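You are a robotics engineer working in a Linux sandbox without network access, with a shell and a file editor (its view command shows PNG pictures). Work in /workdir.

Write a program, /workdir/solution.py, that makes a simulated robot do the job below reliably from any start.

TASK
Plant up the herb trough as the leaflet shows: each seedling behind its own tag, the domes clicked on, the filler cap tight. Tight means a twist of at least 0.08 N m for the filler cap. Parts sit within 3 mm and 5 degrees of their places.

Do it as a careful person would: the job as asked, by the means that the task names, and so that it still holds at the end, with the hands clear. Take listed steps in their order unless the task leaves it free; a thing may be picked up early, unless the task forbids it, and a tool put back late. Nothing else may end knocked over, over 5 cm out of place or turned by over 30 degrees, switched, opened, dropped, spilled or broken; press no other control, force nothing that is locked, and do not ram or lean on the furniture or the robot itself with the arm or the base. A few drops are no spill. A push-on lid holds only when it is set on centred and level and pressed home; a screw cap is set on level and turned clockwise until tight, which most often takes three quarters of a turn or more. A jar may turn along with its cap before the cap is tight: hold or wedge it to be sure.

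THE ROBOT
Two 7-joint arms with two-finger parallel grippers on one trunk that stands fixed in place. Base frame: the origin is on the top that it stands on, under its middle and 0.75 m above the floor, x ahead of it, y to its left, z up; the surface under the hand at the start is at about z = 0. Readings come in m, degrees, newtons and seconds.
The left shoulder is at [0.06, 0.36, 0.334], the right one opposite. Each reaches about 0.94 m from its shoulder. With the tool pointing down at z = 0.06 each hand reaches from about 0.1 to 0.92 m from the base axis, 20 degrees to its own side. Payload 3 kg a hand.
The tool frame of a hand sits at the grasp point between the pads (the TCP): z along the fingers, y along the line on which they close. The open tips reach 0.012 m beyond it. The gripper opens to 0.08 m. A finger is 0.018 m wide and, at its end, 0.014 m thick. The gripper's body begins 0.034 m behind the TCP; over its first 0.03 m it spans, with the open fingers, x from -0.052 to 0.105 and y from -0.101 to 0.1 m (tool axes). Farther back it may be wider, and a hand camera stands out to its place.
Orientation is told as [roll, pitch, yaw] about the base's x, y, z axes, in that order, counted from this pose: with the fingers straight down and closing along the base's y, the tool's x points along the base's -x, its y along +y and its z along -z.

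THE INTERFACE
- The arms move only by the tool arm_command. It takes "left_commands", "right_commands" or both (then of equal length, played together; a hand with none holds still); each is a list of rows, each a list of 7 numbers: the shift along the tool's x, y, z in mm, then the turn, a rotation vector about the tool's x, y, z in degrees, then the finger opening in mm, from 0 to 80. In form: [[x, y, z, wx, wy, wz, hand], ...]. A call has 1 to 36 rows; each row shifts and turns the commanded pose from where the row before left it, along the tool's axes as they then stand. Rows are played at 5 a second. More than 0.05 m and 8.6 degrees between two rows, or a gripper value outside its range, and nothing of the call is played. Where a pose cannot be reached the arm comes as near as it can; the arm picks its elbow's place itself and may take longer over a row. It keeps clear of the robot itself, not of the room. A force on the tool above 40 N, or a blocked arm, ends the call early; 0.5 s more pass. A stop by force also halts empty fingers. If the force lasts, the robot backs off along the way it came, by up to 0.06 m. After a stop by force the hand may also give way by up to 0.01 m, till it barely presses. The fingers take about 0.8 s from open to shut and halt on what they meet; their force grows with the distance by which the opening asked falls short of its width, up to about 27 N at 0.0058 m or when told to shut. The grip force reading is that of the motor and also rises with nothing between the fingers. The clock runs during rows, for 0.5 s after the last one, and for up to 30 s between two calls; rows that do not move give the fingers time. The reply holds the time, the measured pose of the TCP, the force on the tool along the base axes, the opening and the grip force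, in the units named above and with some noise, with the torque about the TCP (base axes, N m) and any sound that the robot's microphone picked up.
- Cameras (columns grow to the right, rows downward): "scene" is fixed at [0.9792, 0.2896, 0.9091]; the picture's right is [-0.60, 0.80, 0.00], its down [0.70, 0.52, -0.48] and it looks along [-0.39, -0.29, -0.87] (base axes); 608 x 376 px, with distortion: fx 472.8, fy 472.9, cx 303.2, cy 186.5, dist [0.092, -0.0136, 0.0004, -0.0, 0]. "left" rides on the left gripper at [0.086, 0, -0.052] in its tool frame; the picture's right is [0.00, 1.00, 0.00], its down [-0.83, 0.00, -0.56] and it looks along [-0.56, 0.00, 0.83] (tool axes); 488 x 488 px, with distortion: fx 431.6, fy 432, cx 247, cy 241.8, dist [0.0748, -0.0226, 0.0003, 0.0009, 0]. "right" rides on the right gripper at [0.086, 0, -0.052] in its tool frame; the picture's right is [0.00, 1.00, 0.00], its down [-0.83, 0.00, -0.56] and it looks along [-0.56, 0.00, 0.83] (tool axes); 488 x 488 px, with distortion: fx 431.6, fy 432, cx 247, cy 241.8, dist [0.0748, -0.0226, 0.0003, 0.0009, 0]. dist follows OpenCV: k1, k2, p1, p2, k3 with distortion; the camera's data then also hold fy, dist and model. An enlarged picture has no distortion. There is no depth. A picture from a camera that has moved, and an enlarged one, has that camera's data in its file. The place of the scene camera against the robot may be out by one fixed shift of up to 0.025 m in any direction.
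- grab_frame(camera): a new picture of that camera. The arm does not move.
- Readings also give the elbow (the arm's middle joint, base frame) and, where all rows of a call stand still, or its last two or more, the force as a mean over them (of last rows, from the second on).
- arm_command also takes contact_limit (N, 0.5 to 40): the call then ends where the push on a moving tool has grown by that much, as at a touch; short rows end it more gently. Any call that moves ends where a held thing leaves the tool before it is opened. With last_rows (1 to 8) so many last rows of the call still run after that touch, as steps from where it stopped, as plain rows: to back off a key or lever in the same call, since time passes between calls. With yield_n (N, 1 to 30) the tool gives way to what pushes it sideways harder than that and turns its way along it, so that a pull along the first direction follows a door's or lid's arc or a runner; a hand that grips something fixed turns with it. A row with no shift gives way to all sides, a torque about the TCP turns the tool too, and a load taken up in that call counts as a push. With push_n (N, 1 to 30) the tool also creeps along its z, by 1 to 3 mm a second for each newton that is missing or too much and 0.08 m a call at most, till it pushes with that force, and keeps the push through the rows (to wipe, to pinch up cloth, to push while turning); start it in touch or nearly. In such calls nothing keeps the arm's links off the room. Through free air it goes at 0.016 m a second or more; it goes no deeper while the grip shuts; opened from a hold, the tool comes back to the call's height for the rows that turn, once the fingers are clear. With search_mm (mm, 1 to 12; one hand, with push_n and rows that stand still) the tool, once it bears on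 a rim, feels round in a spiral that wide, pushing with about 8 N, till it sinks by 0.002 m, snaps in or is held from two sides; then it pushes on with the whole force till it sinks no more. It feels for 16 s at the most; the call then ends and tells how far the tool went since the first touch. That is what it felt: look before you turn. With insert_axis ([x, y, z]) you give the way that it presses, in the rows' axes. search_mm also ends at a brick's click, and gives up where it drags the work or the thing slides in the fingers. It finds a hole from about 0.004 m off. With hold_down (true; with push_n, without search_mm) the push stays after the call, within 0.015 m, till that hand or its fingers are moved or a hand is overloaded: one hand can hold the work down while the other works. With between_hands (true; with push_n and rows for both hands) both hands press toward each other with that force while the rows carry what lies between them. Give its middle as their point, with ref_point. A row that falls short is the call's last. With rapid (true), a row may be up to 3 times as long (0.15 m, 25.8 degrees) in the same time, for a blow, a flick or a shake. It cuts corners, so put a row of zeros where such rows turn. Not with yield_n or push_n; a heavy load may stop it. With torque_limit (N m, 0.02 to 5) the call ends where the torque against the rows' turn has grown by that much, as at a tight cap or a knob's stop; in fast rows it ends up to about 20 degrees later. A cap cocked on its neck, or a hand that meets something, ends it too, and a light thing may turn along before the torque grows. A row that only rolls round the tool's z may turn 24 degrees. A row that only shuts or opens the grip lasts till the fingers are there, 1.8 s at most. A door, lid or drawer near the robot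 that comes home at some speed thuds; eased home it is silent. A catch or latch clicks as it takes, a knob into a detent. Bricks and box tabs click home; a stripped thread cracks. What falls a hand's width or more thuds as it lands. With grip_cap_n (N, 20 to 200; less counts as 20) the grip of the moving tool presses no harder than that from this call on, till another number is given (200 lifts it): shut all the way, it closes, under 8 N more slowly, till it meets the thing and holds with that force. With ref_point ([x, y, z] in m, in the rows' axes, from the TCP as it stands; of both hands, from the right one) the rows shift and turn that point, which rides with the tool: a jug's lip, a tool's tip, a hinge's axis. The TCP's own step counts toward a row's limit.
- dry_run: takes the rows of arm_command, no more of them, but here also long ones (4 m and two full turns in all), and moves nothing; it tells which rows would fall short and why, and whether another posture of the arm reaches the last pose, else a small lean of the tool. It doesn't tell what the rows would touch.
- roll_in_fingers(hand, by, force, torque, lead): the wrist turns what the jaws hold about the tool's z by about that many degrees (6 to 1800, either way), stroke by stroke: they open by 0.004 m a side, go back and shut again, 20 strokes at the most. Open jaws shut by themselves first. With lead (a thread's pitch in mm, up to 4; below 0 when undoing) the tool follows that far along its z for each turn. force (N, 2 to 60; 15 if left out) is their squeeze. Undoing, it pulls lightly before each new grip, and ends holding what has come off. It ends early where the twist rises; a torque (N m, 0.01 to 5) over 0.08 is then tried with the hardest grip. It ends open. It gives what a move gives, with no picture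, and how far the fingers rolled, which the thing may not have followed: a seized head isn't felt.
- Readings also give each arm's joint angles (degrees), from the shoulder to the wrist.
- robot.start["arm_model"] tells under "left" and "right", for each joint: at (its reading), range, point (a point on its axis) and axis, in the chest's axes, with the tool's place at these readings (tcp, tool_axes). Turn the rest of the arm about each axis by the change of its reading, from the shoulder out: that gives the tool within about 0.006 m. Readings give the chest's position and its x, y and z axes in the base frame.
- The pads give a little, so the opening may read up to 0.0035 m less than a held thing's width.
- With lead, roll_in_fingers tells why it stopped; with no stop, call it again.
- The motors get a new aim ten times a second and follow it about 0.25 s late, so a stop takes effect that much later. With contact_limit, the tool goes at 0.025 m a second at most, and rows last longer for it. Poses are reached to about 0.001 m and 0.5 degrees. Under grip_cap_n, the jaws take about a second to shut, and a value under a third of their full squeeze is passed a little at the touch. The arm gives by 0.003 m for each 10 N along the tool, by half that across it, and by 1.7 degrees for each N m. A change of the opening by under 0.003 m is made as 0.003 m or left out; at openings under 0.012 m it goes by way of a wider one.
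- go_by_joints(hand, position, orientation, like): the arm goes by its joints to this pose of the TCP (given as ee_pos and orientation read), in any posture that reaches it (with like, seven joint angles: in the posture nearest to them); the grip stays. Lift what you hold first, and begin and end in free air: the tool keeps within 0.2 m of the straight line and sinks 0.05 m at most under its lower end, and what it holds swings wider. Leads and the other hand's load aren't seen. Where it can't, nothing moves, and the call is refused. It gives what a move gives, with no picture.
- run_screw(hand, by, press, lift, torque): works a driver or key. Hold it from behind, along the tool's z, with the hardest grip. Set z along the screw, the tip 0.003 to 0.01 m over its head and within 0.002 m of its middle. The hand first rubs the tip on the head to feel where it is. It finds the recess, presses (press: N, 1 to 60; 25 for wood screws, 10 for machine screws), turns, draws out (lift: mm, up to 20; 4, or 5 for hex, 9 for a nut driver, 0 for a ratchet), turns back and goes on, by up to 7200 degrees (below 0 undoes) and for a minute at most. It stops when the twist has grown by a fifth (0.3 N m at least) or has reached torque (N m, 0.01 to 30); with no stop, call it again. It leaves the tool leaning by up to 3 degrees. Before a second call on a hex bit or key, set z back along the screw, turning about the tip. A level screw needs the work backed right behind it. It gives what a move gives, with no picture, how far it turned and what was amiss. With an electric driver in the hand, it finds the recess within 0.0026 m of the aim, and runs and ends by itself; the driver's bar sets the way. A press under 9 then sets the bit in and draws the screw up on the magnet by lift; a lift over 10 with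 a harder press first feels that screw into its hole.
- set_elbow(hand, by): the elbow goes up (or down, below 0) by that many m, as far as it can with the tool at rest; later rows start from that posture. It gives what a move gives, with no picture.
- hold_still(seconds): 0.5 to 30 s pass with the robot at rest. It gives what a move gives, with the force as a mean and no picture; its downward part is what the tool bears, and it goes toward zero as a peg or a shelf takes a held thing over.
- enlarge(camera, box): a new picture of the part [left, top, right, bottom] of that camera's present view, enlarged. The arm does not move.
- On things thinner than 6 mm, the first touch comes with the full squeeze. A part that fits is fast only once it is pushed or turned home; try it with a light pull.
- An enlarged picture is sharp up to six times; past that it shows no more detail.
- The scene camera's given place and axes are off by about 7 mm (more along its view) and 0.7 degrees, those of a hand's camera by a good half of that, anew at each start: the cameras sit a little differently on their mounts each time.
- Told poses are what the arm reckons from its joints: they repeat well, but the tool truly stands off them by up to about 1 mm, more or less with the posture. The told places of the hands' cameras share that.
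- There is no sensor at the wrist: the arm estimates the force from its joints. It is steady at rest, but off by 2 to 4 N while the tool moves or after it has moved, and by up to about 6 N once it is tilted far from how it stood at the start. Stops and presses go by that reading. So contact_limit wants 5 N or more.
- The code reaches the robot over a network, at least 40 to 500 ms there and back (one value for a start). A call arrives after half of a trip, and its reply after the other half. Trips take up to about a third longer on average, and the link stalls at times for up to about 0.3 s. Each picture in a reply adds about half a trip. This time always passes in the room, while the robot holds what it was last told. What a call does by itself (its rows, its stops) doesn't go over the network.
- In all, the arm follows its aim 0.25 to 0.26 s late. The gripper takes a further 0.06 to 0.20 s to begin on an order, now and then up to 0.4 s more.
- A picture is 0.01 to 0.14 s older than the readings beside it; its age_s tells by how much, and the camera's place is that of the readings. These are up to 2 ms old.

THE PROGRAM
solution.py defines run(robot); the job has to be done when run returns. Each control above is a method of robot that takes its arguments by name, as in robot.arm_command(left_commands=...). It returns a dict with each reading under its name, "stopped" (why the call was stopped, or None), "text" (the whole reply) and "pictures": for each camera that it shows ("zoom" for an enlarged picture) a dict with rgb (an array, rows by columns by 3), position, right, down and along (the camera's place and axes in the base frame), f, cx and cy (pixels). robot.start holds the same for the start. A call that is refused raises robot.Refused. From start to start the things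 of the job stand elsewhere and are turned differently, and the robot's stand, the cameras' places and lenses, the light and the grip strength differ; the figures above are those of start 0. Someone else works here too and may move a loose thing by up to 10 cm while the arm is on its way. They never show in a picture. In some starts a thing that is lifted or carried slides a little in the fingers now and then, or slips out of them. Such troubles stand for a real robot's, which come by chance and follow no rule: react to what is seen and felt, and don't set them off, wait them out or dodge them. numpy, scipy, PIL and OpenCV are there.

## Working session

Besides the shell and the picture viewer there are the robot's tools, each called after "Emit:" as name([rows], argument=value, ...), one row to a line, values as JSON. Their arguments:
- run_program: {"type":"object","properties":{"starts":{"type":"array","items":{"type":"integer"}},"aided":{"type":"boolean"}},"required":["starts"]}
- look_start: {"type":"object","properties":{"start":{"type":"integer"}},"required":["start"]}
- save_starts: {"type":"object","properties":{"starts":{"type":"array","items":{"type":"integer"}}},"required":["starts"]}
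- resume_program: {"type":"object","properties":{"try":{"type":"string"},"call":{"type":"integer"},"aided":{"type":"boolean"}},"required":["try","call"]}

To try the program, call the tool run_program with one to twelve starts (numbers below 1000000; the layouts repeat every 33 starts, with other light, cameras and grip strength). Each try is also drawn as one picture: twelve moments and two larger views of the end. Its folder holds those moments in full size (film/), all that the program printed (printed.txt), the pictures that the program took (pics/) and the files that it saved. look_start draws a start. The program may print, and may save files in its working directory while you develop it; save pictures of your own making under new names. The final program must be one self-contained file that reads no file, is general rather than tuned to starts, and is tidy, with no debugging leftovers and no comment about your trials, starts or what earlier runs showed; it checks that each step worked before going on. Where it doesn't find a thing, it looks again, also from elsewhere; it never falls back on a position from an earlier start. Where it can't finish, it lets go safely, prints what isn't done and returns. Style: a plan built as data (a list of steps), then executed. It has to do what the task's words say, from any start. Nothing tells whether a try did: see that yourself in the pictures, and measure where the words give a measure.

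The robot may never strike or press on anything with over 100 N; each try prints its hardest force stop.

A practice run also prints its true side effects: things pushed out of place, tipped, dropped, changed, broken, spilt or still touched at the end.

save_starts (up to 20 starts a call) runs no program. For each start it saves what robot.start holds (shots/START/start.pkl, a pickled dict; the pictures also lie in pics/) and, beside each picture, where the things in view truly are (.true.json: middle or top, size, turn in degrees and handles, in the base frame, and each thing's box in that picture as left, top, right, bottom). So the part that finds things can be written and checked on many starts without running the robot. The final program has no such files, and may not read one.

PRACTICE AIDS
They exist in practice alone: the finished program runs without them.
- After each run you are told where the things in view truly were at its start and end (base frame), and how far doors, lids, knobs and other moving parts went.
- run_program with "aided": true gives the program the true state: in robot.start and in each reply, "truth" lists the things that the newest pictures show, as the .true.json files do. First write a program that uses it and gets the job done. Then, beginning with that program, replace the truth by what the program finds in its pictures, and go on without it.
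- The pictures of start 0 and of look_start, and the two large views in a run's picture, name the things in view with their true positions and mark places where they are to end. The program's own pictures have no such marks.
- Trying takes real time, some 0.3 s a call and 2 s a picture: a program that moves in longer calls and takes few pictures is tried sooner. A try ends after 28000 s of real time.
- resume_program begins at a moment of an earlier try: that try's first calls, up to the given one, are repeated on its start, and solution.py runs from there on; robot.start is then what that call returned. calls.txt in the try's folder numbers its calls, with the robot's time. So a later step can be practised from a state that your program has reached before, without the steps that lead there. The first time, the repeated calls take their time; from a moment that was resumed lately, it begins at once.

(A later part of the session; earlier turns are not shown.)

```bash
cd /workdir && cp -r src src_037 && cat build.sh && cat src/a_head.py src/b_shapes.py
```

```text
#!/bin/sh
# ./build.sh [dev]
cd /workdir
cat src/a_head.py src/b_shapes.py src/c_vision.py src/d_arm.py src/e_job.py > solution.py
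[ "$1" = dev ] && cat dev_wrap.py $2 >> solution.py
python -m py_compile solution.py && wc -l solution.py
"""Plants up the herb trough: deck, filler cap, pots, seedlings, tags, domes.

Lengths are in mm, angles in degrees, poses are 4 x 4 matrices in the base frame.
Things are found by colour and located by fitting their edges in the hand cameras' pictures.
"""
import itertools
from contextlib import suppress
from dataclasses import dataclass, field
from functools import cached_property

import cv2
import numpy as np
from scipy.ndimage import gaussian_filter1d
from scipy.spatial import ConvexHull
from scipy.spatial.transform import Rotation


class Trouble(Exception):
    """A step did not go as it should."""


class Stuck(Trouble):
    """A part did not go into its seat, and is still held."""


class Strayed(Stuck):
    """The trough is not where it was."""


class OutOfReach(Trouble):
    """No hand can take a thing in the way that was asked."""


# ---------------------------------------------------------------- geometry

inv = np.linalg.inv
norm = np.linalg.norm
DOWN = np.diag([-1.0, 1.0, -1.0, 1.0])


def shift(x=0.0, y=0.0, z=0.0):
    pose = np.eye(4)
    pose[:3, 3] = x, y, z
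    return pose


def turn(x=0.0, y=0.0, z=0.0):
    pose = np.eye(4)
    pose[:3, :3] = cv2.Rodrigues(np.radians([float(x), float(y), float(z)]))[0]
    return pose


def turn_of(pose):
    return Rotation.from_matrix(pose[:3, :3]).as_rotvec(degrees=True)


def carry(pose, points):
    return np.asarray(points, float) @ pose[:3, :3].T + pose[:3, 3]


def nudged(pose, step):
    """The pose shifted by step[:3] and turned about its own origin by step[3:]."""
    result = turn(*step[3:]) @ pose
    result[:3, 3] = pose[:3, 3] + step[:3]
    return result


def at_height(pose, z):
    return shift(z=z - pose[2, 3]) @ pose


def wrapped(angle):
    return (angle + 180.0) % 360.0 - 180.0


def heading(vector):
    return float(np.degrees(np.arctan2(vector[1], vector[0])))


def tilt_of(pose):
    return float(np.degrees(np.arccos(np.clip(pose[2, 2], -1, 1))))


def swing_between(a, b):
    """The angle between the z axes of two poses."""
    return tilt_of(inv(a) @ b)


def lean_and_yaw(pose):
    """Splits an orientation into a yaw and the lean (a rotation vector) that follows it."""
    axis = np.array([-pose[1, 2], pose[0, 2] + 1e-12, 0.0])
    lean = axis / norm(axis) * tilt_of(pose)
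    return lean, heading((turn(*-lean) @ pose)[:, 0])


def yaw_of(pose):
    return lean_and_yaw(pose)[1]


def upright(pose):
    return shift(*pose[:3, 3]) @ turn(z=yaw_of(pose))


def apart(a, b):
    """Distance between two poses as seen from above."""
    return float(norm(a[:2, 3] - b[:2, 3]))


def ring(radius, z, x=0.0, y=0.0, count=36):
    angles = np.linspace(0, 2 * np.pi, count, endpoint=False)
    return np.c_[x + radius * np.cos(angles), y + radius * np.sin(angles), np.full(count, z)]


def lathe(*profile, x=0.0, y=0.0):
    return np.vstack([ring(radius, z, x, y, 48) for radius, z in profile])


def box(xs, ys, zs):
    return np.array(list(itertools.product(xs, ys, zs)), float)


def frame(x, y, half_x, half_y, z):
    return np.array([[x - half_x, y - half_y, z], [x + half_x, y - half_y, z],
                     [x + half_x, y + half_y, z], [x - half_x, y + half_y, z]], float)


def both_ways(*angles):
    return tuple(sorted({way * angle for angle in angles for way in (1, -1)}))


def span(low, high, step):
    return np.linspace(low, high, int(np.ceil((high - low) / step)) + 1)



# ---------------------------------------------------------------- shapes

def tint(usual, other=None):
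    """Weights of log red, green and blue whose sum drops by about 1 across a thing's outline.

    The other weights serve where the thing stands before a quite different background.
    """
    return np.array([usual, other or usual], float)


WHITE = tint((0.6, 0.3, 0.6))
DARK = tint((-0.6, -0.4, -0.2))
PEAT = tint((-1.0, -0.3, 0.0), (3.0, -1.0, -1.7))
TEAL = tint((-1.2, 0.4, 0.8))
BLUE = tint((-1.0, -0.3, 1.3))
GLASS = tint((-6.0, 1.5, 0.7))
MINT = tint((-2.5, 4.0, -1.5), (-1.0, 2.0, 0.0))
GREEN = tint((-1.5, 2.0, -0.5))
YELLOW = tint((0.0, 2.0, -1.6))
PURPLE = tint((0.0, -2.0, 1.7))


class Solid:
    """A convex piece of a thing; with a tint, its silhouette is looked for in pictures."""

    def __init__(self, points, tint=None):
        hull = ConvexHull(points)
        self.points, self.tint = points[hull.vertices], tint
        self.faces = np.unique(hull.equations.round(4), axis=0)
        self.triangles = points[hull.simplices]

    def entry(self, eye, points, margin):
        """Where each sight line enters, in mm beyond its point; infinite where it misses."""
        lines = points - eye
        rate = lines @ self.faces[:, :3].T + 1e-9
        share = (margin - self.faces[:, :3] @ eye - self.faces[:, 3]) / rate
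        enter = np.where(rate < 0, share, 0).max(axis=1)
        leave = np.where(rate > 0, share, np.inf).min(axis=1)
        return np.where(enter < leave, (enter - 1) * norm(lines, axis=1), np.inf)

    def skin(self, spacing):
        """Points spread over the surface."""
        found = []
        for a, b, c in self.triangles:
            shares = span(0, 1, spacing / max(norm(b - a), norm(c - a)))
            u, v = (grid.ravel() for grid in np.meshgrid(shares, shares))
            found.append((a + np.outer(u, b - a) + np.outer(v, c - a))[u + v < 1.001])
        found = np.vstack(found)
        return found[np.unique((found / spacing).round(), axis=0, return_index=True)[1]]


@dataclass
class Loop:
    """A closed edge, with the tint inside it."""
    points: np.ndarray
    tint: np.ndarray
    wall: float = 0.0  # depth of the wall that drops from it: outside it, or (below 0) inside
    owner: Solid = None


@dataclass(eq=False)
class Shape:
    """The form and look of one kind of thing, about its own origin with z up."""
    solids: list  # the first one bears its paint
    marks: list = field(default_factory=list)  # edges other than silhouettes
    fallen: np.ndarray = field(default_factory=lambda: turn(x=90))  # how it lies on its side

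    def __post_init__(self):
        self.corners = np.vstack([solid.points for solid in self.solids])
        self.middle = (self.corners.min(axis=0) + self.corners.max(axis=0)) / 2
        self.radius = norm(self.corners - self.middle, axis=1).max()

    def lowest(self, pose):
        return carry(pose, self.corners)[:, 2].min()

    def laid(self, pose, ground):
        """The pose moved up or down until the shape touches that level."""
        return shift(z=ground - self.lowest(pose)) @ pose

    @cached_property
    def skin(self):
        return np.vstack([solid.skin(max(3.0, self.radius / 25)) for solid in self.solids])


HOLES = {"basil": -90.0, "chive": -20.0, "red kale": 50.0}
HOLE_Y, SOCKET_Y, NECK_X = 8.0, -38.0, 108.0
DECK_LEVEL = 60.0

TROUGH = Shape([Solid(np.vstack([box((-136, 136), (-52, 52), (0, 62)),
                                 box((-138, 138), (-52, 52), (2, 60)),
                                 box((-136, 136), (-54, 54), (2, 60))]), TEAL)])
LEAFLET = Shape([Solid(np.vstack([frame(0, 0, 210, 96, 0), frame(0, 0, 210, 2, 265)]), WHITE)])
DECK = Shape(
    [Solid(box((-132, 132), (-48, 48), (-4, 0))), Solid(box((12.5, 17.5), (-12, 28), (0, 18))),
     Solid(lathe((11, 0), (11, 10.2), x=NECK_X, y=HOLE_Y)),
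     *(Solid(box((x - 7.5, x + 7.5), (-43, -33), (0, 8))) for x in HOLES.values())],
    [Loop(frame(0, 0, 132, 48, 0), WHITE, 4), Loop(ring(7.85, 10.2, NECK_X, HOLE_Y), -WHITE, -4),
     *(Loop(ring(21.6, 0, x, HOLE_Y), -WHITE, -4) for x in HOLES.values()),
     *(Loop(frame(x, SOCKET_Y, 4.5, 2, 8), -WHITE, -4) for x in HOLES.values())])
CAP = Shape([Solid(lathe((14.6, 0), (14.6, 16)), BLUE)])
POT = Shape([Solid(lathe((28.3, 38.5), (28.3, 42.2)), DARK),
             Solid(lathe((24.6, 42.2), (23.6, 53)), DARK),
             Solid(lathe((16.4, 0), (20.1, 38.5)), DARK)],
            [Loop(ring(19.5, 53), 3 * DARK, -2)], turn(x=73))
SEEDLING = Shape([Solid(lathe((6, 37), (13, 50), (12, 63))),
                  Solid(lathe((13.5, 0), (16.5, 6), (16.5, 37)), PEAT)])
DOME = Shape([Solid(lathe((6.9, 69.4), (6.9, 82.6)), MINT),
              Solid(lathe((25.8, 8), (27.6, 49), (25, 59), (18.2, 65.5), (6.9, 69.4)), GLASS),
              Solid(lathe((27.6, 0), (28.1, 1), (28.1, 8)), GLASS)])
PINCHED = Shape([Solid(solid.points * (1, 0.93, 1), solid.tint) for solid in SEEDLING.solids])
KNOB = Shape(DOME.solids[:1])  # all of a dome that shows clearly before the trough
RACK = Shape([Solid(box((-10, 10), (-8, 8), (-1, 18)))])


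def tag_shape(colour, *more):
    faces = (-1.4, 1.4)
    plate = np.vstack([box((-20, 20), faces, (19.3, 37)), box((-19, 19), faces, (18.3, 38))])
    return Shape([Solid(plate, colour), Solid(box((-4, 4), faces, (0, 18.3)), colour), *more])


# A paint is a range of log(red / green), log(blue / green) and lightness against the picture's.
PAINTS = {
    "white": ((-0.14, -0.2, 0.12), (0.13, 0.12, 3)), "paper": ((-0.14, -0.19, -0.4), (0.1, 0.1, 3)),
    "teal": ((-2, -0.2, -3), (-0.12, 0.25, 3)), "blue": ((-2, 0.12, -3), (-0.08, 2, 3)),
    "black": ((-0.12, -0.2, -3), (0.1, 0.1, -0.3)), "mint": ((-0.4, -0.36, 0.15), (0.0, 0.03, 3)),
    "green": ((-2, -3, -3), (-0.3, -0.45, 3)), "olive": ((-0.33, -3, -3), (-0.03, -0.5, 3)),
    "purple": ((0.15, 0.12, -3), (2, 2, 3)), "yellow": ((-0.08, -3, -0.6), (0.36, -0.7, 3)),
    "lime": ((-2, -3, -3), (-0.12, -0.35, 3)), "wood": ((0.03, -1.2, -0.5), (0.7, -0.1, 0.6)),
    "peat": ((0.04, -0.3, -3), (0.35, 0.04, -0.35)),
}


@dataclass(eq=False)
class Kind:
    """What a sort of thing looks like."""
    name: str
    shape: Shape
    paint: str
    level: float  # height on the thing at which its paint shows
    patch: float = 0.0  # radius of that patch of paint; none for the large oblong things
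    standing: Shape = None  # its shape where it stands in a rack

    def mark(self, pose):
        """Where its paint shows."""
        return carry(pose, [0, 0, self.level])


KINDS = {kind.name: kind for kind in [
    Kind("trough", TROUGH, "teal", 62), Kind("deck", DECK, "white", 0),
    Kind("leaflet", LEAFLET, "paper", 0), Kind("filler cap", CAP, "blue", 12, 15),
    Kind("pot", POT, "black", 42, 28), Kind("dome", DOME, "mint", 77, 7),
    *(Kind(f"{herb} seedling", SEEDLING, paint, 52, 12)
      for herb, paint in zip(HOLES, ("green", "olive", "purple"))),
    *(Kind(f"{herb} tag", tag_shape(colour), paint, 32, 12, tag_shape(colour, *RACK.solids))
      for herb, paint, colour in zip(HOLES, ("lime", "yellow", "purple"), (GREEN, YELLOW, PURPLE))),
]}
PLUG = Kind("plug", SEEDLING, "peat", 18, 18)  # shows better than the leaves of a fallen seedling


@dataclass(eq=False)
class Thing:
    kind: Kind
    shape: Shape
    pose: np.ndarray = None  # None while it is not known where the thing is
    state: str = "loose"  # or "held", "seated" or "fixed"
```

```bash
cd /workdir && cat src/c_vision.py
```

```text
# ---------------------------------------------------------------- pictures

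def camera_pose(picture):
    pose = shift(*(1000 * np.asarray(picture["position"])))
    axes = np.column_stack([picture["right"], picture["down"], picture["along"]])
    pose[:3, :3] = Rotation.from_matrix(axes).as_matrix()
    return pose


def sampled(image, pixels):
    """The image's values at a table of pixel positions."""
    return cv2.remap(image, pixels.astype(np.float32), None, cv2.INTER_LINEAR,
                     borderMode=cv2.BORDER_REPLICATE)


class View:
    """One picture of a hand camera."""

    def __init__(self, picture, trim, fingers):
        self.picture, self.fingers = picture, fingers
        self.rgb = picture["rgb"].astype(np.float32) + 12
        self.log = np.log(self.rgb)
        self.told = camera_pose(picture)
        self.pose = self.told @ trim
        self.eye = self.pose[:3, 3]
        self.slopes = {}

    def project(self, points, camera=None):
        local = carry(inv(self.pose if camera is None else camera), points)
        x, y = np.clip(local[:, :2] / np.maximum(local[:, 2:], 1.0), -9, 9).T
        lens = self.picture
        k1, k2, p1, p2, k3 = lens.get("dist", np.zeros(5))
        r2 = np.minimum(x * x + y * y, 1.0)
        bulge = 1 + r2 * (k1 + r2 * (k2 + r2 * k3)) + 2 * p1 * y + 2 * p2 * x
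        return np.c_[lens["cx"] + lens["f"] * (x * bulge + p2 * r2),
                     lens["cy"] + lens.get("fy", lens["f"]) * (y * bulge + p1 * r2)]

    def onto(self, pixels, height):
        """The points at that height which show at these pixels."""
        lens = self.picture
        flat = (np.reshape(pixels, (-1, 1, 2)) - (lens["cx"], lens["cy"])) / lens["f"]
        flat = cv2.undistortPoints(flat, np.eye(3), lens.get("dist"))[:, 0]
        lines = np.c_[flat, np.ones(len(flat))] @ self.pose[:3, :3].T
        return self.eye + lines * (height - self.eye[2]) / np.minimum(lines[:, 2:], -0.05)

    @cached_property
    def colours(self):
        """Each pixel's paint values; the wood's yellow tells how washed out the picture is."""
        soft = cv2.GaussianBlur(self.log, (0, 0), 0.8)
        hues, light = soft[..., ::2] - soft[..., 1:2], soft.mean(axis=2)
        vividness = np.clip(np.percentile(hues[..., 1], 15) / -0.4, 0.7, 1.1)
        return np.dstack([hues / vividness, light - np.median(light)])

    def painted(self, paint):
        """1 where the picture has that paint, else 0."""
        return cv2.inRange(self.colours, *np.array(PAINTS[paint], float)) & 1

    def scale(self, point):
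        """Pixels for each mm at that point."""
        return self.picture["f"] / max(carry(inv(self.pose), point)[2], 60.0)

    def off_axis(self, point):
        x, y, z = carry(inv(self.pose), point)
        return heading((z, np.hypot(x, y)))

    def shows(self, points, others=()):
        """Which points lie in the picture, hidden neither by the fingers nor by other things."""
        pixels = self.project(points)
        free = ((pixels > 4) & (pixels < np.array(self.rgb.shape[1::-1]) - 5)).all(axis=1)
        for finger in self.fingers:
            free &= finger.entry(self.eye, points, 0.0) > 0
        for other in others:
            back = inv(other.pose)
            eye, local = carry(back, self.eye), carry(back, points)
            lines = (local - eye) / norm(local - eye, axis=1, keepdims=True)
            near = norm(np.cross(lines, other.shape.middle - eye), axis=1) < other.shape.radius
            for solid in other.shape.solids if near.any() else ():
                free[near] &= solid.entry(eye, local[near], 1.5) > -5
        return free

    def bare(self, points, radius):
        """Which points on the ground have nothing but plain wood within that radius."""
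        plain = self.painted("wood") & (np.hypot(*self.slope(2)).max(axis=2) < 0.16)
        plain[[0, -1]] = plain[:, [0, -1]] = 0
        rooms = sampled(cv2.distanceTransform(plain, cv2.DIST_L2, 3), self.project(points)[None])[0]
        return rooms * self.eye[2] / self.picture["f"] > radius

    def slope(self, blur):
        """Steps of the log colours across columns and rows, at that blur."""
        if blur not in self.slopes:
            soft = cv2.GaussianBlur(self.log, (0, 0), blur) * 2.5 * np.hypot(blur, 1)
            self.slopes[blur] = [np.gradient(soft, axis=a).astype(np.float32) for a in (1, 0)]
        return self.slopes[blur]


class Outline:
    """Points along the edges that a shape at some pose should show in a view."""

    def __init__(self, view, shape, pose, others):
        self.view, self.scale = view, view.scale(carry(pose, shape.middle))
        loops = list(shape.marks)
        for solid in shape.solids:
            if solid.tint is not None:
                pixels = view.project(carry(pose, solid.points)).astype(np.float32)
                rim = cv2.convexHull(pixels, returnPoints=False).ravel()
                loops.append(Loop(solid.points[rim], solid.tint, owner=solid))
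        spacing = np.clip(shape.radius * self.scale / 22, 2.0, 7.0)
        parts = [self.along(shape, pose, spacing / (3 if loop.tint is MINT else 1), loop)
                 for loop in loops]
        points, normals, tints, doubts = (np.concatenate(column) for column in zip(*parts))
        shown = view.shows(carry(pose, points), others)
        self.seen = float(shown.sum() / max(len(shown), 1))
        self.points, self.normals, self.tints = points[shown], normals[shown], tints[shown]
        self.doubts = doubts[shown]
        self.pixels = view.project(carry(pose, self.points))
        self.found, self.contrast = self.pixels, np.zeros(len(self.points))

    def along(self, shape, pose, spacing, loop):
        """Points on a loop, with outward normals, tints and the width of wall seen beside them."""
        def project(points):
            return self.view.project(carry(pose, points))

        pixels = project(loop.points)
        sides = np.roll(pixels, -1, axis=0) - pixels
        edges = np.roll(loop.points, -1, axis=0) - loop.points
        lengths = np.minimum(norm(sides, axis=1), 2 * self.scale * norm(edges, axis=1)) + 1e-6
        stations = np.interp(np.arange(spacing / 2, lengths.sum(), spacing),
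                             np.r_[0, lengths.cumsum()], np.arange(len(pixels) + 1))
        index = stations.astype(int)
        points = loop.points[index] + (stations - index)[:, None] * edges[index]
        ahead = project(points + 1e-3 * edges[index]) - project(points)
        sense = np.sign(np.sum(pixels[:, 0] * sides[:, 1] - pixels[:, 1] * sides[:, 0]))
        normals = sense * ahead[:, ::-1] * (1, -1) / (norm(ahead, axis=1, keepdims=True) + 1e-12)
        wall = project(points - (0, 0, loop.wall)) - project(points)
        doubts = np.sum(wall * normals, axis=1).clip(0, None) / self.scale + 0.4 * (loop.tint is GLASS)
        eye, free = carry(inv(pose), self.view.eye), np.ones(len(points), bool)
        for solid in shape.solids:
            if solid is not loop.owner:
                entry = solid.entry(eye, points, -0.2)
                free &= np.isinf(entry) if solid.tint is loop.tint else entry > 0
        return points[free], normals[free], np.tile(loop.tint, (free.sum(), 1, 1)), doubts[free]

    def slide(self, reach):
        """Matches the outline as a whole, at its best shift within that many mm."""
        if len(self.points) < 8:
            return 0.0
        blur = int(np.ceil(reach * self.scale / 9))
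        steps = np.arange(-9, 10) * reach * self.scale / 9
        shifts = np.array([s for s in itertools.product(steps, steps) if norm(s) <= steps[-1]])
        drops = 0
        for slope, normal in zip(self.view.slope(blur), self.normals.T):
            values = sampled(slope, self.pixels[:, None] + shifts)
            drops = drops - values @ (self.tints * normal[:, None, None]).swapaxes(1, 2)
        merits = np.tanh(2 * np.maximum(drops[..., 0], drops[..., 1])).clip(-0.3, None).mean(axis=0)
        self.found = self.pixels + shifts[merits.argmax()]
        self.contrast = np.ones(len(self.points))
        return float(merits.max())

    def snap(self, reach):
        """Matches each point to the best edge within that many mm across the outline."""
        reach = max(2.0, reach * self.scale)
        across = np.arange(-2 * int(reach + 4), 2 * int(reach + 4) + 1) / 2
        grid = self.pixels[:, None] + across[:, None] * self.normals[:, None]
        sideways = (self.normals[:, ::-1] * (1, -1))[:, None]
        colours = sum(sampled(self.view.rgb, grid + k * sideways) for k in (-1, 0, 1))
        slopes = gaussian_filter1d(colours, 2, axis=1, order=1) / colours.mean(1, keepdims=True)
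        drops = (-7 * slopes @ self.tints.swapaxes(1, 2)).max(axis=2)
        before, here, after = drops[:, :-2], drops[:, 1:-1], drops[:, 2:]
        across = across[1:-1]
        peaks = (here > before) & (here >= after) & (here > 0) & (abs(across) <= reach)
        merits = peaks * np.tanh(2 * here) * np.exp(-(across / reach) ** 2)
        best = np.arange(len(here)), merits.argmax(axis=1)
        bend = np.minimum(before - 2 * here + after, -1e-6)
        offsets = np.where(peaks, across + (before - after) / bend / 4, 0)[best]
        self.found = self.pixels + offsets[:, None] * self.normals
        self.contrast = (peaks * here)[best]

    def misses(self, pose, camera=None):
        """How far each point lies from its match, in mm."""
        pixels = self.view.project(carry(pose, self.points), camera)
        return np.sum((pixels - self.found) * self.normals, axis=1) / self.scale

    def weights(self, misses, reach):
        """Weak and stray matches count less, and one outline counts like a dozen measurements."""
        trust = np.clip(self.contrast / 0.4, 0, 1) ** 2
        trust = trust / (1 + (misses / max(reach / 3, 0.6 / self.scale)) ** 2)
        return np.sqrt(trust * 12 / max(len(trust), 60)) / (0.1 + 0.15 / self.scale + self.doubts / 2)

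    def agreement(self, pose, camera=None):
        """The share of the outline that lies on a clear edge, with all its sides counted alike."""
        close = abs(self.misses(pose, camera)) < 0.4 + 0.7 / self.scale + self.doubts
        sides = np.round(np.arctan2(*self.normals.T) * 4 / np.pi).astype(int) % 8
        shares = 1 / (np.bincount(sides)[sides] + len(sides) / 10)
        return float(np.average(close * np.clip(self.contrast / 0.2 - 0.6, 0, 1), weights=shares))


def leeway(position, angle, axes=np.eye(4), pivot=(0, 0, 0)):
    """Weighs a pose's change: how far its pivot may be off along and about each of the axes."""
    sigmas = np.r_[np.broadcast_to(position, 3), np.broadcast_to(angle, 3)]
    lever = np.eye(6)
    lever[:3, 3:] = np.radians(np.cross(np.eye(3), pivot)).T
    return np.kron(np.eye(2), axes[:3, :3].T) @ lever / sigmas[:, None]


def descend(outlines, misses, reach, prior, start, rounds):
    """Robust Gauss-Newton steps on misses(outline, x), with x drawn toward zero by the prior."""
    x = np.array(start, float)
    for _ in range(rounds):
        rows, values = [prior], [prior @ x]
        for outline in outlines:
            now = misses(outline, x)
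            rates = [(misses(outline, x + 0.01 * axis) - now) / 0.01 for axis in np.eye(len(x))]
            weights = outline.weights(now, reach)
            rows.append((rates * weights).T)
            values.append(now * weights)
        x -= np.linalg.lstsq(np.vstack(rows), np.concatenate(values), rcond=None)[0]
    return x


@dataclass
class Sighting:
    shape: Shape
    pose: np.ndarray
    outline: Outline
    score: float = 0.0


def score_of(sighting):
    return sighting.score


def fit(view, shape, guess, prior, others=(), reach=0.0, more_views=()):
    """The pose near the guess at which the shape's edges lie best on those in the pictures."""
    def misses(outline, step):
        return outline.misses(nudged(guess, step))

    x, pose = np.zeros(6), guess
    stages = [(Outline.slide, reach, 9 * reach)] if reach else []
    for match, within, tolerance in stages + [(Outline.snap, mm, mm) for mm in (3.0, 2.0, 1.2, 0.8)]:
        outlines = [Outline(each, shape, pose, others) for each in (view, *more_views)]
        shown = [outline for outline in outlines if len(outline.points) >= 8]
        if not shown:
            return Sighting(shape, guess, outlines[0])
        for outline in shown:
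            match(outline, within)
        x = descend(shown, misses, tolerance, prior, x, 3)
        pose = nudged(guess, x)
    score = np.average([each.agreement(pose) for each in shown], weights=[each.seen for each in shown])
    return Sighting(shape, pose, shown[0], float(score))


def fit_afresh(view, shape, guess, prior, others, reach):
    """The best fit from several depths, for a guess that may be well off."""
    ray = (guess[:3, 3] - view.eye) / norm(guess[:3, 3] - view.eye)
    depths = (0, -9, 9) if shape.radius > 100 else (0,)
    roughs = [fit(view, shape, shift(*depth * ray) @ guess, prior, others, reach) for depth in depths]
    return max((fit(view, shape, rough.pose, prior, others) for rough in roughs), key=score_of)


def fit_from_all_sides(views, shape, guess, others):
    """The best fit to several pictures, for a guess whose height and tilt may be well off."""
    def promise(pose):
        return sum(Outline(view, shape, pose, others).slide(4.0) for view in views)

    def refined(pose, reach):
        return fit(views[0], shape, pose, leeway(20, 20), others, reach, views[1:])

    centred = guess @ shift(*shape.middle)
    starts = [nudged(centred, (0, 0, up, x, y, 0)) @ shift(*-shape.middle)
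              for up, x, y in box(both_ways(0, 9, 18), both_ways(0, 22), both_ways(0, 22))]
    return max((refined(refined(pose, 4.0).pose, 0.0) for pose in sorted(starts, key=promise)[-5:]),
               key=score_of)


def camera_trim(sightings):
    """The camera's offset from its told place, and the pose, that best explain the sightings."""
    def misses(outline, x):
        return outline.misses(nudged(first, x[:6]), outline.view.told @ nudged(np.eye(4), x[6:]))

    outlines, first = [sighting.outline for sighting in sightings], sightings[0].pose
    x, prior = np.zeros(12), np.diag(1 / np.array([30] * 6 + [4, 4, 8] + [0.5] * 3))
    for reach in (100, 3, 1):
        x = descend(outlines, misses, reach, prior, x, 4)
    pose, trim = nudged(first, x[:6]), nudged(np.eye(4), x[6:])
    if min(outline.agreement(pose, outline.view.told @ trim) for outline in outlines) < 0.55:
        raise Trouble("the views of the deck do not agree")
    return trim, pose


# ---------------------------------------------------------------- finding things

FLOOR = 5.0  # height of the trays' floors above the table
GRID = box(range(300, 760, 20), range(-700, 700, 20), (FLOOR,))


def aloft(shape, pose):
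    """Whether a thing rests on other things rather than on the ground."""
    return shape is DECK or shape.lowest(pose) > 17


def askew(thing):
    """Whether a small thing rests in any way other than upright on the ground."""
    return bool(thing.kind.patch) and (tilt_of(thing.pose) > 8 or aloft(thing.shape, thing.pose))


def over_trough(point, trough):
    return trough is not None and all(abs(carry(inv(trough), point)[:2]) < (145, 60))


def rested(shape, pose):
    """The pose set straight if it nearly is, and moved until the thing touches the ground."""
    if aloft(shape, pose):
        return pose
    return shape.laid(upright(pose) if tilt_of(pose) < 10 else pose, FLOOR * (shape is not TROUGH))


def resting_leeway(shape, pose):
    """How a loose thing may be placed, given the way in which it rests."""
    if shape is TROUGH:
        return leeway((15, 15, 3), (0.1, 0.1, 10))
    if aloft(shape, pose):
        return leeway(20, 8)
    if tilt_of(pose) > 45:
        return leeway((15, 15, 4), (0.5, 7, 15), turn(z=heading(pose[:, 2])))
    return leeway((15, 15, 0.15 if RACK.solids[0] in shape.solids else 3), (0.7, 0.7, 10))


def oblong_guesses(view, kind, base):
    """Poses at that height which put a corner of the thing on a corner of an area of its paint."""
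    scale = view.picture["f"] / (view.eye[2] - base - kind.level)
    mask = cv2.morphologyEx(view.painted(kind.paint), cv2.MORPH_OPEN, np.ones((3, 3)))
    mask = cv2.morphologyEx(mask, cv2.MORPH_CLOSE, np.ones((5, 5)))
    half = kind.shape.corners.max(axis=0)
    for contour in cv2.findContours(mask, cv2.RETR_EXTERNAL, cv2.CHAIN_APPROX_SIMPLE)[0]:
        if cv2.contourArea(cv2.convexHull(contour)) < 6000 * scale ** 2:
            continue
        corners = view.onto(cv2.approxPolyDP(contour, 3, True), base + kind.level)
        guesses = []
        for a, b in zip(corners, np.roll(corners, -1, axis=0)):
            for quarter in range(4) if norm(b - a) > 60 else ():
                along, across = half[quarter % 2], half[1 - quarter % 2]
                guesses += [(kind.shape, shift(*end[:2], base) @ turn(z=heading(b - a))
                             @ shift(way * along, across) @ turn(z=90 * quarter))
                            for end, way in ((a, 1), (b, -1))]
        yield guesses


def patches(view, kind):
    """The pixels at the most striking patches of the kind's paint."""
    size = kind.patch * view.picture["f"] / (view.eye[2] - kind.level)
    mask = view.painted(kind.paint).astype(np.float32)
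    bumps = cv2.GaussianBlur(mask, (0, 0), 0.7 * size) - cv2.GaussianBlur(mask, (0, 0), 1.6 * size)
    peaks = np.argwhere((bumps > 0.03) & (bumps == cv2.dilate(bumps, np.ones((int(2 * size),) * 2))))
    edges = cv2.GaussianBlur(np.hypot(*view.slope(2)).max(axis=2), (0, 0), size)
    return [peak[::-1] for peak in sorted(map(tuple, peaks),
                                          key=lambda peak: -bumps[peak] * edges[peak] ** 2)[:10]]


def rests_on_ground(kind):
    """The shapes and poses in which a small thing may stand or lie on the table."""
    shape = kind.shape
    lying = [(shape, shape.laid(turn(z=yaw) @ shape.fallen, FLOOR)) for yaw in range(0, 360, 20)]
    if kind.standing:
        return [(kind.standing, shift(z=6) @ turn(z=yaw)) for yaw in range(0, 180, 15)] + lying
    return [(shape, shift(z=FLOOR))] + lying


def rests_on_deck(kind):
    """Likewise for a thing that has fallen on the trough, where it may lean or sit in a hole."""
    shape = kind.shape
    yaws = range(0, 180, 20) if kind.standing else (0,)
    return [(shape, shift(z=DECK_LEVEL + up) @ turn(z=yaw)) for up in (-38, -10, 5) for yaw in yaws
            ] + [(shape, shape.laid(turn(z=yaw) @ turn(x=tilt), DECK_LEVEL + up))
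                 for tilt, up in ((25, -10), (55, 0), (85, 5)) for yaw in range(0, 360, 20)]


def patch_guesses(view, kind, others, trough):
    """For each patch of the thing's paint, the ways in which it could rest there."""
    def possible(shape, pose):
        if aloft(shape, pose):
            return over_trough(kind.mark(pose), trough)
        return shape is not kind.standing or all(apart(pose, rack.pose) < 15 for rack in racks)

    racks = [other for other in others if other.shape is RACK and other.kind is kind]
    for pixel in patches(view, kind):
        for rests in (rests_on_ground, rests_on_deck):
            guesses = []
            for shape, rest in rests(kind):
                mark = view.onto(pixel, kind.mark(rest)[2])
                pose = shift(*(mark[0] - kind.mark(rest))) @ rest
                if possible(shape, pose) and view.shows(mark, others)[0]:
                    guesses.append((shape, pose))
            yield guesses


def clash(sighting, kind, other):
    """Whether a known thing takes up the place of a new sighting."""
    if other.shape is RACK and other.kind is kind:
        return False
    if aloft(sighting.shape, sighting.pose) and (other.state == "seated" or other.shape is TROUGH):
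        return other.kind.patch and norm(kind.mark(sighting.pose) - other.kind.mark(other.pose)) < 20
    for a, b in ((sighting, other), (other, sighting)):
        middle = carry(inv(b.pose) @ a.pose, a.shape.middle) - b.shape.middle
        if np.all(abs(middle) < b.shape.corners.max(axis=0) - b.shape.middle + 4):
            return sighting.shape is not TROUGH or other.state != "seated"
    return False


def paint_share(sighting, kind):
    """How much of the part that should bear the kind's paint does so."""
    view = sighting.outline.view
    pixels = view.project(carry(sighting.pose, sighting.shape.solids[0].points))
    area = np.zeros(view.rgb.shape[:2], np.uint8)
    cv2.fillConvexPoly(area, cv2.convexHull(pixels.round().astype(np.int32)), 1)
    return float((area & view.painted(kind.paint)).sum() / max(area.sum(), 1))


def credit(sighting, kind):
    """How much speaks for a new sighting; 0 if it is not to be believed."""
    outline, paint = sighting.outline, paint_share(sighting, kind)
    clear = outline.normals[outline.contrast > 0.2]
    cornered = np.linalg.eigvalsh(clear.T @ clear)[0] > (1.5 if kind.standing else 4)
    if not kind.patch:
        seen, painted = (0.1, 0.1) if kind.shape is LEAFLET else (0.45, 0.04)
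    else:
        seen = 0.55 if sighting.score > 0.9 else 0.75
        painted = 0.01 if kind.shape is SEEDLING and tilt_of(sighting.pose) > 45 else 0.1
    if sighting.score < 0.62 or outline.seen < seen or paint < painted or not cornered:
        return 0.0
    return sighting.score + 0.3 * outline.seen + 0.5 * np.sqrt(paint)


def search(view, kind, others, trough=None):
    """Believable sightings of that kind in a picture taken from above, with their credit.

    Given the trough's pose, the thing is looked for on top of that as well.
    """
    def promise(guess):
        outline = Outline(view, *guess, ())
        return outline.slide(reach) * min(1.0, 0.5 + outline.seen)

    if kind.patch:
        reach, groups = 9.0, list(patch_guesses(view, kind, others, trough))
        if kind.shape is SEEDLING and trough is not None:
            groups += patch_guesses(view, PLUG, others, trough)
    else:
        bases = (0,) if kind.shape is not DECK else (20,) if trough is None else (20, DECK_LEVEL + 5)
        reach, groups = 14.0, [group for base in bases for group in oblong_guesses(view, kind, base)]
    found = []
    for guesses in groups:
        tries = []
        for shape, pose in sorted(guesses, key=promise)[-3:]:
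            pose = fit(view, shape, pose, resting_leeway(shape, pose), others, reach).pose
            tries.append(fit(view, shape, pose, resting_leeway(shape, pose), others))
        found += [(credit(sighting, kind), kind, sighting) for sighting in tries]
    return [entry for entry in found if entry[0]]


class Scene:
    """What is known of the things on the table."""

    def __init__(self):
        self.things = [Thing(kind, kind.shape) for kind in KINDS.values()
                       for _ in range(len(HOLES) if kind.name in ("pot", "dome") else 1)]
        self.trough, self.deck, self.leaflet = self.things[:3]
        self.sites = []  # where things were found; the table reaches at least that far
        self.bare = np.zeros(len(GRID), bool)  # where the ground has been seen to be flat

    def known(self, *but):
        return [thing for thing in self.things if thing.pose is not None and thing not in but]

    def missing(self):
        return [thing for thing in self.things if thing.pose is None]

    def obstacles(self, *but):
        return np.vstack([np.empty((0, 3))] + [carry(thing.pose, thing.shape.skin)
                                               for thing in self.known(*but)])

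    def move_deck(self, pose):
        """Notes the deck's pose; once seated, it takes along the trough and all that is seated."""
        if self.deck.state == "seated":
            for rider in self.known(self.deck):
                if rider.state == "seated":
                    rider.pose = pose @ inv(self.deck.pose) @ rider.pose
            self.trough.pose, self.trough.state = pose @ shift(z=-DECK_LEVEL), "seated"
        self.deck.pose = pose

    def vacate(self, thing):
        """Notes the rack that a tag leaves behind as it is picked up."""
        if thing.shape is thing.kind.standing:
            self.things.append(Thing(thing.kind, RACK, thing.pose, "fixed"))
            thing.shape = thing.kind.shape

    def free_spots(self, thing):
        """Places on bare ground, well apart, where the thing could be put; the roomiest first."""
        hull = cv2.convexHull(np.float32(self.sites))
        around = self.obstacles(thing)
        rooms = [((norm((around - spot)[:, :2], axis=1) - around[:, 2] / 3).min(), *spot)
                 for spot in GRID[self.bare] if cv2.pointPolygonTest(hull, spot[:2], False) > 0]
        spots = []
        for room, *spot in sorted(rooms, reverse=True):
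            if room > 30 and all(apart(shift(*spot), other) > 55 for other in [thing.pose, *spots]):
                spots.append(shift(*spot))
        return spots

    def follow(self, view, thing):
        """Looks for a thing just where it was last seen, and round that place."""
        others = () if thing.state == "held" else self.known(thing)
        unmoved = fit_afresh(view, thing.shape, thing.pose, leeway(2, 1.5), others, reach=6)
        if thing.state == "held":
            return unmoved
        guess = rested(thing.shape, thing.pose)
        moved = fit_afresh(view, thing.shape, guess, resting_leeway(thing.shape, guess), others, 14)
        return unmoved if unmoved.score > moved.score + (-0.12 if askew(thing) else 0.05) else moved

    def take_in(self, *views):
        """Checks on the loose things in these pictures, finds missing and moved ones, and gives
        all that it saw."""
        loose = [thing for thing in self.known(self.leaflet) if thing.state == "loose"]
        seen, gone = set(), set()
        for view in views:
            self.bare |= view.bare(GRID, 38)
            for thing in loose:
                sighting = self.follow(view, thing)
                if (thing.kind.patch or sighting.outline.seen > 0.75) and credit(sighting, thing.kind):
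                    thing.pose = sighting.pose
                    seen.add(thing)
                elif sighting.outline.seen > 0.75:
                    gone.add(thing)
        unsure = [thing for thing in loose if thing not in seen and (
            thing in gone or thing.kind.patch and any(apart(thing.pose, view.pose) < 300
                                                      for view in views))]
        for small in (False, True):
            wanted = [thing for thing in self.missing() + unsure if bool(thing.kind.patch) == small]
            seen |= self.find(views, wanted, gone - seen)
        for thing, view in itertools.product(gone - seen, views):
            if thing.pose is not None and view.off_axis(thing.pose[:3, 3]) < 20:
                thing.pose = None
        return seen

    def find(self, views, wanted, gone):
        """Gives new sightings to the wanted things, of which some have left their places."""
        def doubt(thing):
            return 0 if thing.pose is None else 1 if thing in gone else apart(thing.pose, sighting.pose)

        entries, found = [], set()
        for kind, view in itertools.product(KINDS.values(), views):
            if any(thing.kind is kind for thing in wanted):
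                lost = any(thing.kind is kind for thing in [*self.missing(), *gone])
                entries += search(view, kind, self.known(*gone), self.trough.pose if lost else None)
        for _, kind, sighting in sorted(entries, key=lambda entry: -entry[0]):
            thing = min((thing for thing in wanted if thing.kind is kind and thing not in found),
                        key=doubt, default=None)
            if thing and doubt(thing) < 130 and not any(
                    clash(sighting, kind, other) for other in self.known(thing, *(gone - found))):
                thing.shape, thing.pose = sighting.shape, sighting.pose
                found.add(thing)
                self.sites.append(thing.pose[:2, 3])
        return found
```

```bash
cd /workdir && cat src/d_arm.py
```

```text
# ---------------------------------------------------------------- arms

WRIST_MIDDLE = {"left": -45.0, "right": 45.0}
WRIST_SWING = 150.0
STRETCH = (235.0, 712.0)  # least and greatest distance from the shoulder to the wrist
GIVE = 0.45  # mm that the arm gives for each newton along the tool
BODY = ([(-23, -104, -110), (23, 104, -32)], [(-54, -20, -110), (-23, 20, -43)],
        [(23, -23, -110), (113, 23, -46)], [(84, -23, -46), (107, 23, -38)],
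        [(-65, -65, -290), (65, 65, -110)])  # boxes round the gripper, the camera and the wrist
BODY_CORNERS = np.vstack([box(*np.transpose(each)) for each in BODY])


def finger_points(width, side, margin):
    y = np.array([-margin, 14 + margin, 25 + margin]) + width / 2
    return np.vstack([box((-9 - margin, 9 + margin), side * y[:2], (12 + margin,)),
                      box((-11 - margin, 11 + margin), side * y[::2], (-22, -34))])


def hand_boxes(width):
    """Low and high corners of boxes round the fingers and the hand's body (tool frame)."""
    y = width / 2
    fingers = [np.sort([(-9, side * y, top), (9, side * (y + thick), bottom)], axis=0)
               for side in (-1, 1) for thick, top, bottom in ((14, 12, -6), (19, -6, -14),
                                                              (25, -14, -34))]
    return [*fingers, *BODY]


def clearance(pose, boxes, obstacles):
    """Least distance from these boxes of a hand at that pose to the obstacles, up to 30 mm."""
    points = carry(inv(pose), obstacles)
    points = points[np.all((points > np.min(boxes, axis=(0, 1)) - 30)
                           & (points < np.max(boxes, axis=(0, 1)) + 30), axis=1)]
    gaps = [np.maximum(low - points, points - high) for low, high in np.array(boxes)]
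    return min((norm(gap.clip(0, None), axis=1) + gap.max(axis=1).clip(None, 0)).min(initial=30.0)
               for gap in gaps)


class Arm:
    """One arm with its gripper and camera."""

    def __init__(self, robot, side):
        self.robot, self.side = robot, side
        self.read(robot.start)
        self.opening = 80.0
        self.shoulder = 1000 * np.add(robot.start["chest position"],
                                      robot.start["arm_model"][side]["point"][0])
        self.rest = shift(400, 1.55 * self.shoulder[1], 360) @ DOWN
        self.mount = inv(self.pose) @ camera_pose(robot.start["pictures"][side])
        self.trim = None  # how the camera truly sits against its told place
        self.load, self.grasp = None, None  # the held thing, and its pose in the tool frame
        self.hold, self.origin = None, None  # how it is held, and where it may be put back

    def read(self, reply):
        roll, pitch, yaw = reply[self.side + "_orientation"]
        self.pose = (shift(*(1000 * np.array(reply[self.side + "_ee_pos"])))
                     @ turn(z=yaw) @ turn(y=pitch) @ turn(x=roll) @ DOWN)
        self.joints = np.array(reply[self.side + "_joint angles"])
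        self.force = np.array(reply[self.side + "_contact_force"])
        self.width = 1000 * reply[self.side + "_grip_width"]
        self.stopped = reply["stopped"] or ""
        self.text = reply["text"]

    def fingers(self, margin):
        return [Solid(carry(self.pose, finger_points(self.width, side, margin))) for side in (-1, 1)]

    def look(self, *other_fingers):
        picture = self.robot.grab_frame(camera=self.side)["pictures"][self.side]
        self.pose = camera_pose(picture) @ inv(self.mount)
        if self.load:
            self.load.pose = self.pose @ self.grasp
        margin, trim = (7.0, np.eye(4)) if self.trim is None else (0.7, self.trim)
        return View(picture, trim, [*self.fingers(margin), *other_fingers])

    def azimuth(self, pose):
        return heading(pose[:3, 3] - self.shoulder)

    def facing(self, place, yaw, pitch, distance):
        """The tool pose from which the camera looks at that place."""
        tool = turn(z=yaw) @ turn(y=pitch) @ DOWN
        return shift(*(place[:3, 3] - carry(tool @ self.mount, [0, 0, distance]))) @ tool

    def wrist(self, pose):
        """Where the wrist's middle joint is."""
        axis, homeward = pose[:3, 2], (self.shoulder - pose[:3, 3]) * (1, 1, 0)
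        aside = homeward - (homeward @ axis) * axis
        return carry(pose, [0, 0, -207]) + 88 * aside / norm(aside)

    def wrist_turn(self, pose):
        """Roughly how far the last joint stands from the middle of its range."""
        return wrapped(yaw_of(pose @ DOWN) - self.azimuth(pose) - WRIST_MIDDLE[self.side])

    def strain(self, pose):
        """0 for a pose that is easy to reach, 1 or more at the arm's limits."""
        to_shoulder = self.shoulder - carry(pose, [0, 0, -207])
        along = to_shoulder @ pose[:3, 2]
        stretch = np.hypot(along, norm(to_shoulder - along * pose[:3, 2]) - 88)
        return max(abs(2 * (stretch - STRETCH[0]) / np.ptp(STRETCH) - 1) ** 4,
                   (self.wrist_turn(pose) / WRIST_SWING) ** 2)

    def between(self, start, goal, step, ease=False):
        """Poses on the way to the goal, turning the way round that the wrist allows."""
        leans = [lean_and_yaw(pose @ DOWN)[0] for pose in (start, goal)]
        yaws = [self.wrist_turn(pose) + self.azimuth(pose) + WRIST_MIDDLE[self.side]
                for pose in (start, goal)]
        way = goal[:3, 3] - start[:3, 3]
        angle = abs(yaws[1] - yaws[0]) + norm(leans[1] - leans[0])
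        rows = max(norm(way) / step, angle / min(8.0, step), 1e-3)
        shares = np.linspace(0, 1, int(np.ceil(rows * (np.pi / 2 if ease else 1))) + 1)[1:]
        if ease:
            shares = (1 - np.cos(np.pi * shares)) / 2
        return [shift(*(start[:3, 3] + s * way)) @ turn(*(leans[0] + s * (leans[1] - leans[0])))
                @ turn(z=yaws[0] + s * (yaws[1] - yaws[0])) @ DOWN for s in shares]

    def route(self, goals, step, ease=False):
        """Poses through the goals; the last lies whole mm and half degrees away, as the arm moves."""
        last = goals[-1]
        whole = np.r_[(last - self.pose)[:3, 3].round(), (2 * turn_of(last @ inv(self.pose))).round() / 2]
        poses = [self.pose]
        for goal in [*goals[:-1], nudged(self.pose, whole)]:
            poses += self.between(poses[-1], goal, step, ease)
        return poses[1:]

    def commands(self, start, poses):
        steps = [inv(a) @ b for a, b in zip([start, *poses], poses)]
        rows = [[*map(float, step[:3, 3]), *map(float, turn_of(step)), self.opening] for step in steps]
        return {self.side + "_commands": rows}

    def can_reach(self, *goals):
        poses = [self.pose]
        for goal in goals:
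            poses += self.between(poses[-1], goal, 40.0)[::-3][::-1]
        return "fall short" not in self.robot.dry_run(**self.commands(self.pose, poses[1:]))["text"]

    def play(self, poses, **options):
        """Goes through these poses, until something stops the arm."""
        poses = [self.pose, *poses]
        for first in range(0, len(poses) - 1, 36):
            commands = self.commands(poses[first], poses[first + 1:first + 37])
            self.read(self.robot.arm_command(**commands, **options))
            if self.stopped:
                break

    def move(self, *goals):
        """Moves through free air."""
        for _ in range(2):
            route = self.route(goals, 30.0 if self.load else 45.0, ease=True)
            self.play(route + route[-1:])
            goals, off = goals[-1:], inv(self.pose) @ goals[-1]
            if self.stopped or norm(off[:3, 3]) > 20 or norm(turn_of(off)) > 6:
                raise Trouble(self.stopped or f"the {self.side} hand fell short of its goal")
            if norm(off[:3, 3]) < 5 and norm(turn_of(off)) < 2:
                break

    def untwist(self):
        """Brings the elbow back up where many moves have let it wander sideways."""
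        base, shoulder, twist, *rest = map(float, self.joints)
        if abs(twist) > 25:
            angles = Rotation.from_matrix((self.pose @ DOWN)[:3, :3]).as_euler("xyz", degrees=True)
            with suppress(self.robot.Refused):
                self.read(self.robot.go_by_joints(
                    hand=self.side, position=(self.pose[:3, 3] / 1000).tolist(),
                    orientation=angles.tolist(), like=[base + twist, shoulder, 0.0, *rest]))

    def lower(self, goal, step, limit):
        """Moves slowly, and tells whether a push of so many newtons ended the move."""
        self.play(self.route([goal], step), contact_limit=limit)
        return bool(self.stopped)

    def jiggle(self, reach, swing, force):
        """Presses lightly while circling and twisting a little, so that a part finds its way in."""
        shares = np.linspace(0, 1, 36)
        sizes = np.minimum(1.3 * shares, 5 * (1 - shares))
        self.play([self.pose @ shift(size * reach * np.cos(angle), size * reach * np.sin(angle))
                   @ turn(z=size * swing * np.sin(0.6 * angle))
                   for size, angle in zip(sizes, 7 * np.pi * shares)], push_n=force)

    def roll(self, **options):
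        """Turns what is held in the fingers, and gives the angle."""
        reply = self.robot.roll_in_fingers(hand=self.side, **options)
        self.read(reply)
        self.opening = min(self.width, 80.0)
        return reply["fingers rolled"]

    def grip(self, opening):
        self.opening = float(opening)
        self.play([self.pose] * 3)
        if self.stopped:
            self.play([self.pose] * 3)

    def pinch(self, width):
        """Closes lightly on a soft thing of that width.

        The jaws squeeze hard if asked for much less than the width, and make small changes only
        by chance, so they are asked for a little less again and again until they bear on it.
        """
        for less in np.linspace(0.85, 2.8, 13):
            for self.opening in (width + 3.0, float(width - less)):
                self.play([self.pose])
            if width - 4.5 < self.width < width - 1.95:
                self.grip(self.width + 0.6)
                if width - 4.5 < self.width < width - 1.85:
                    break
```

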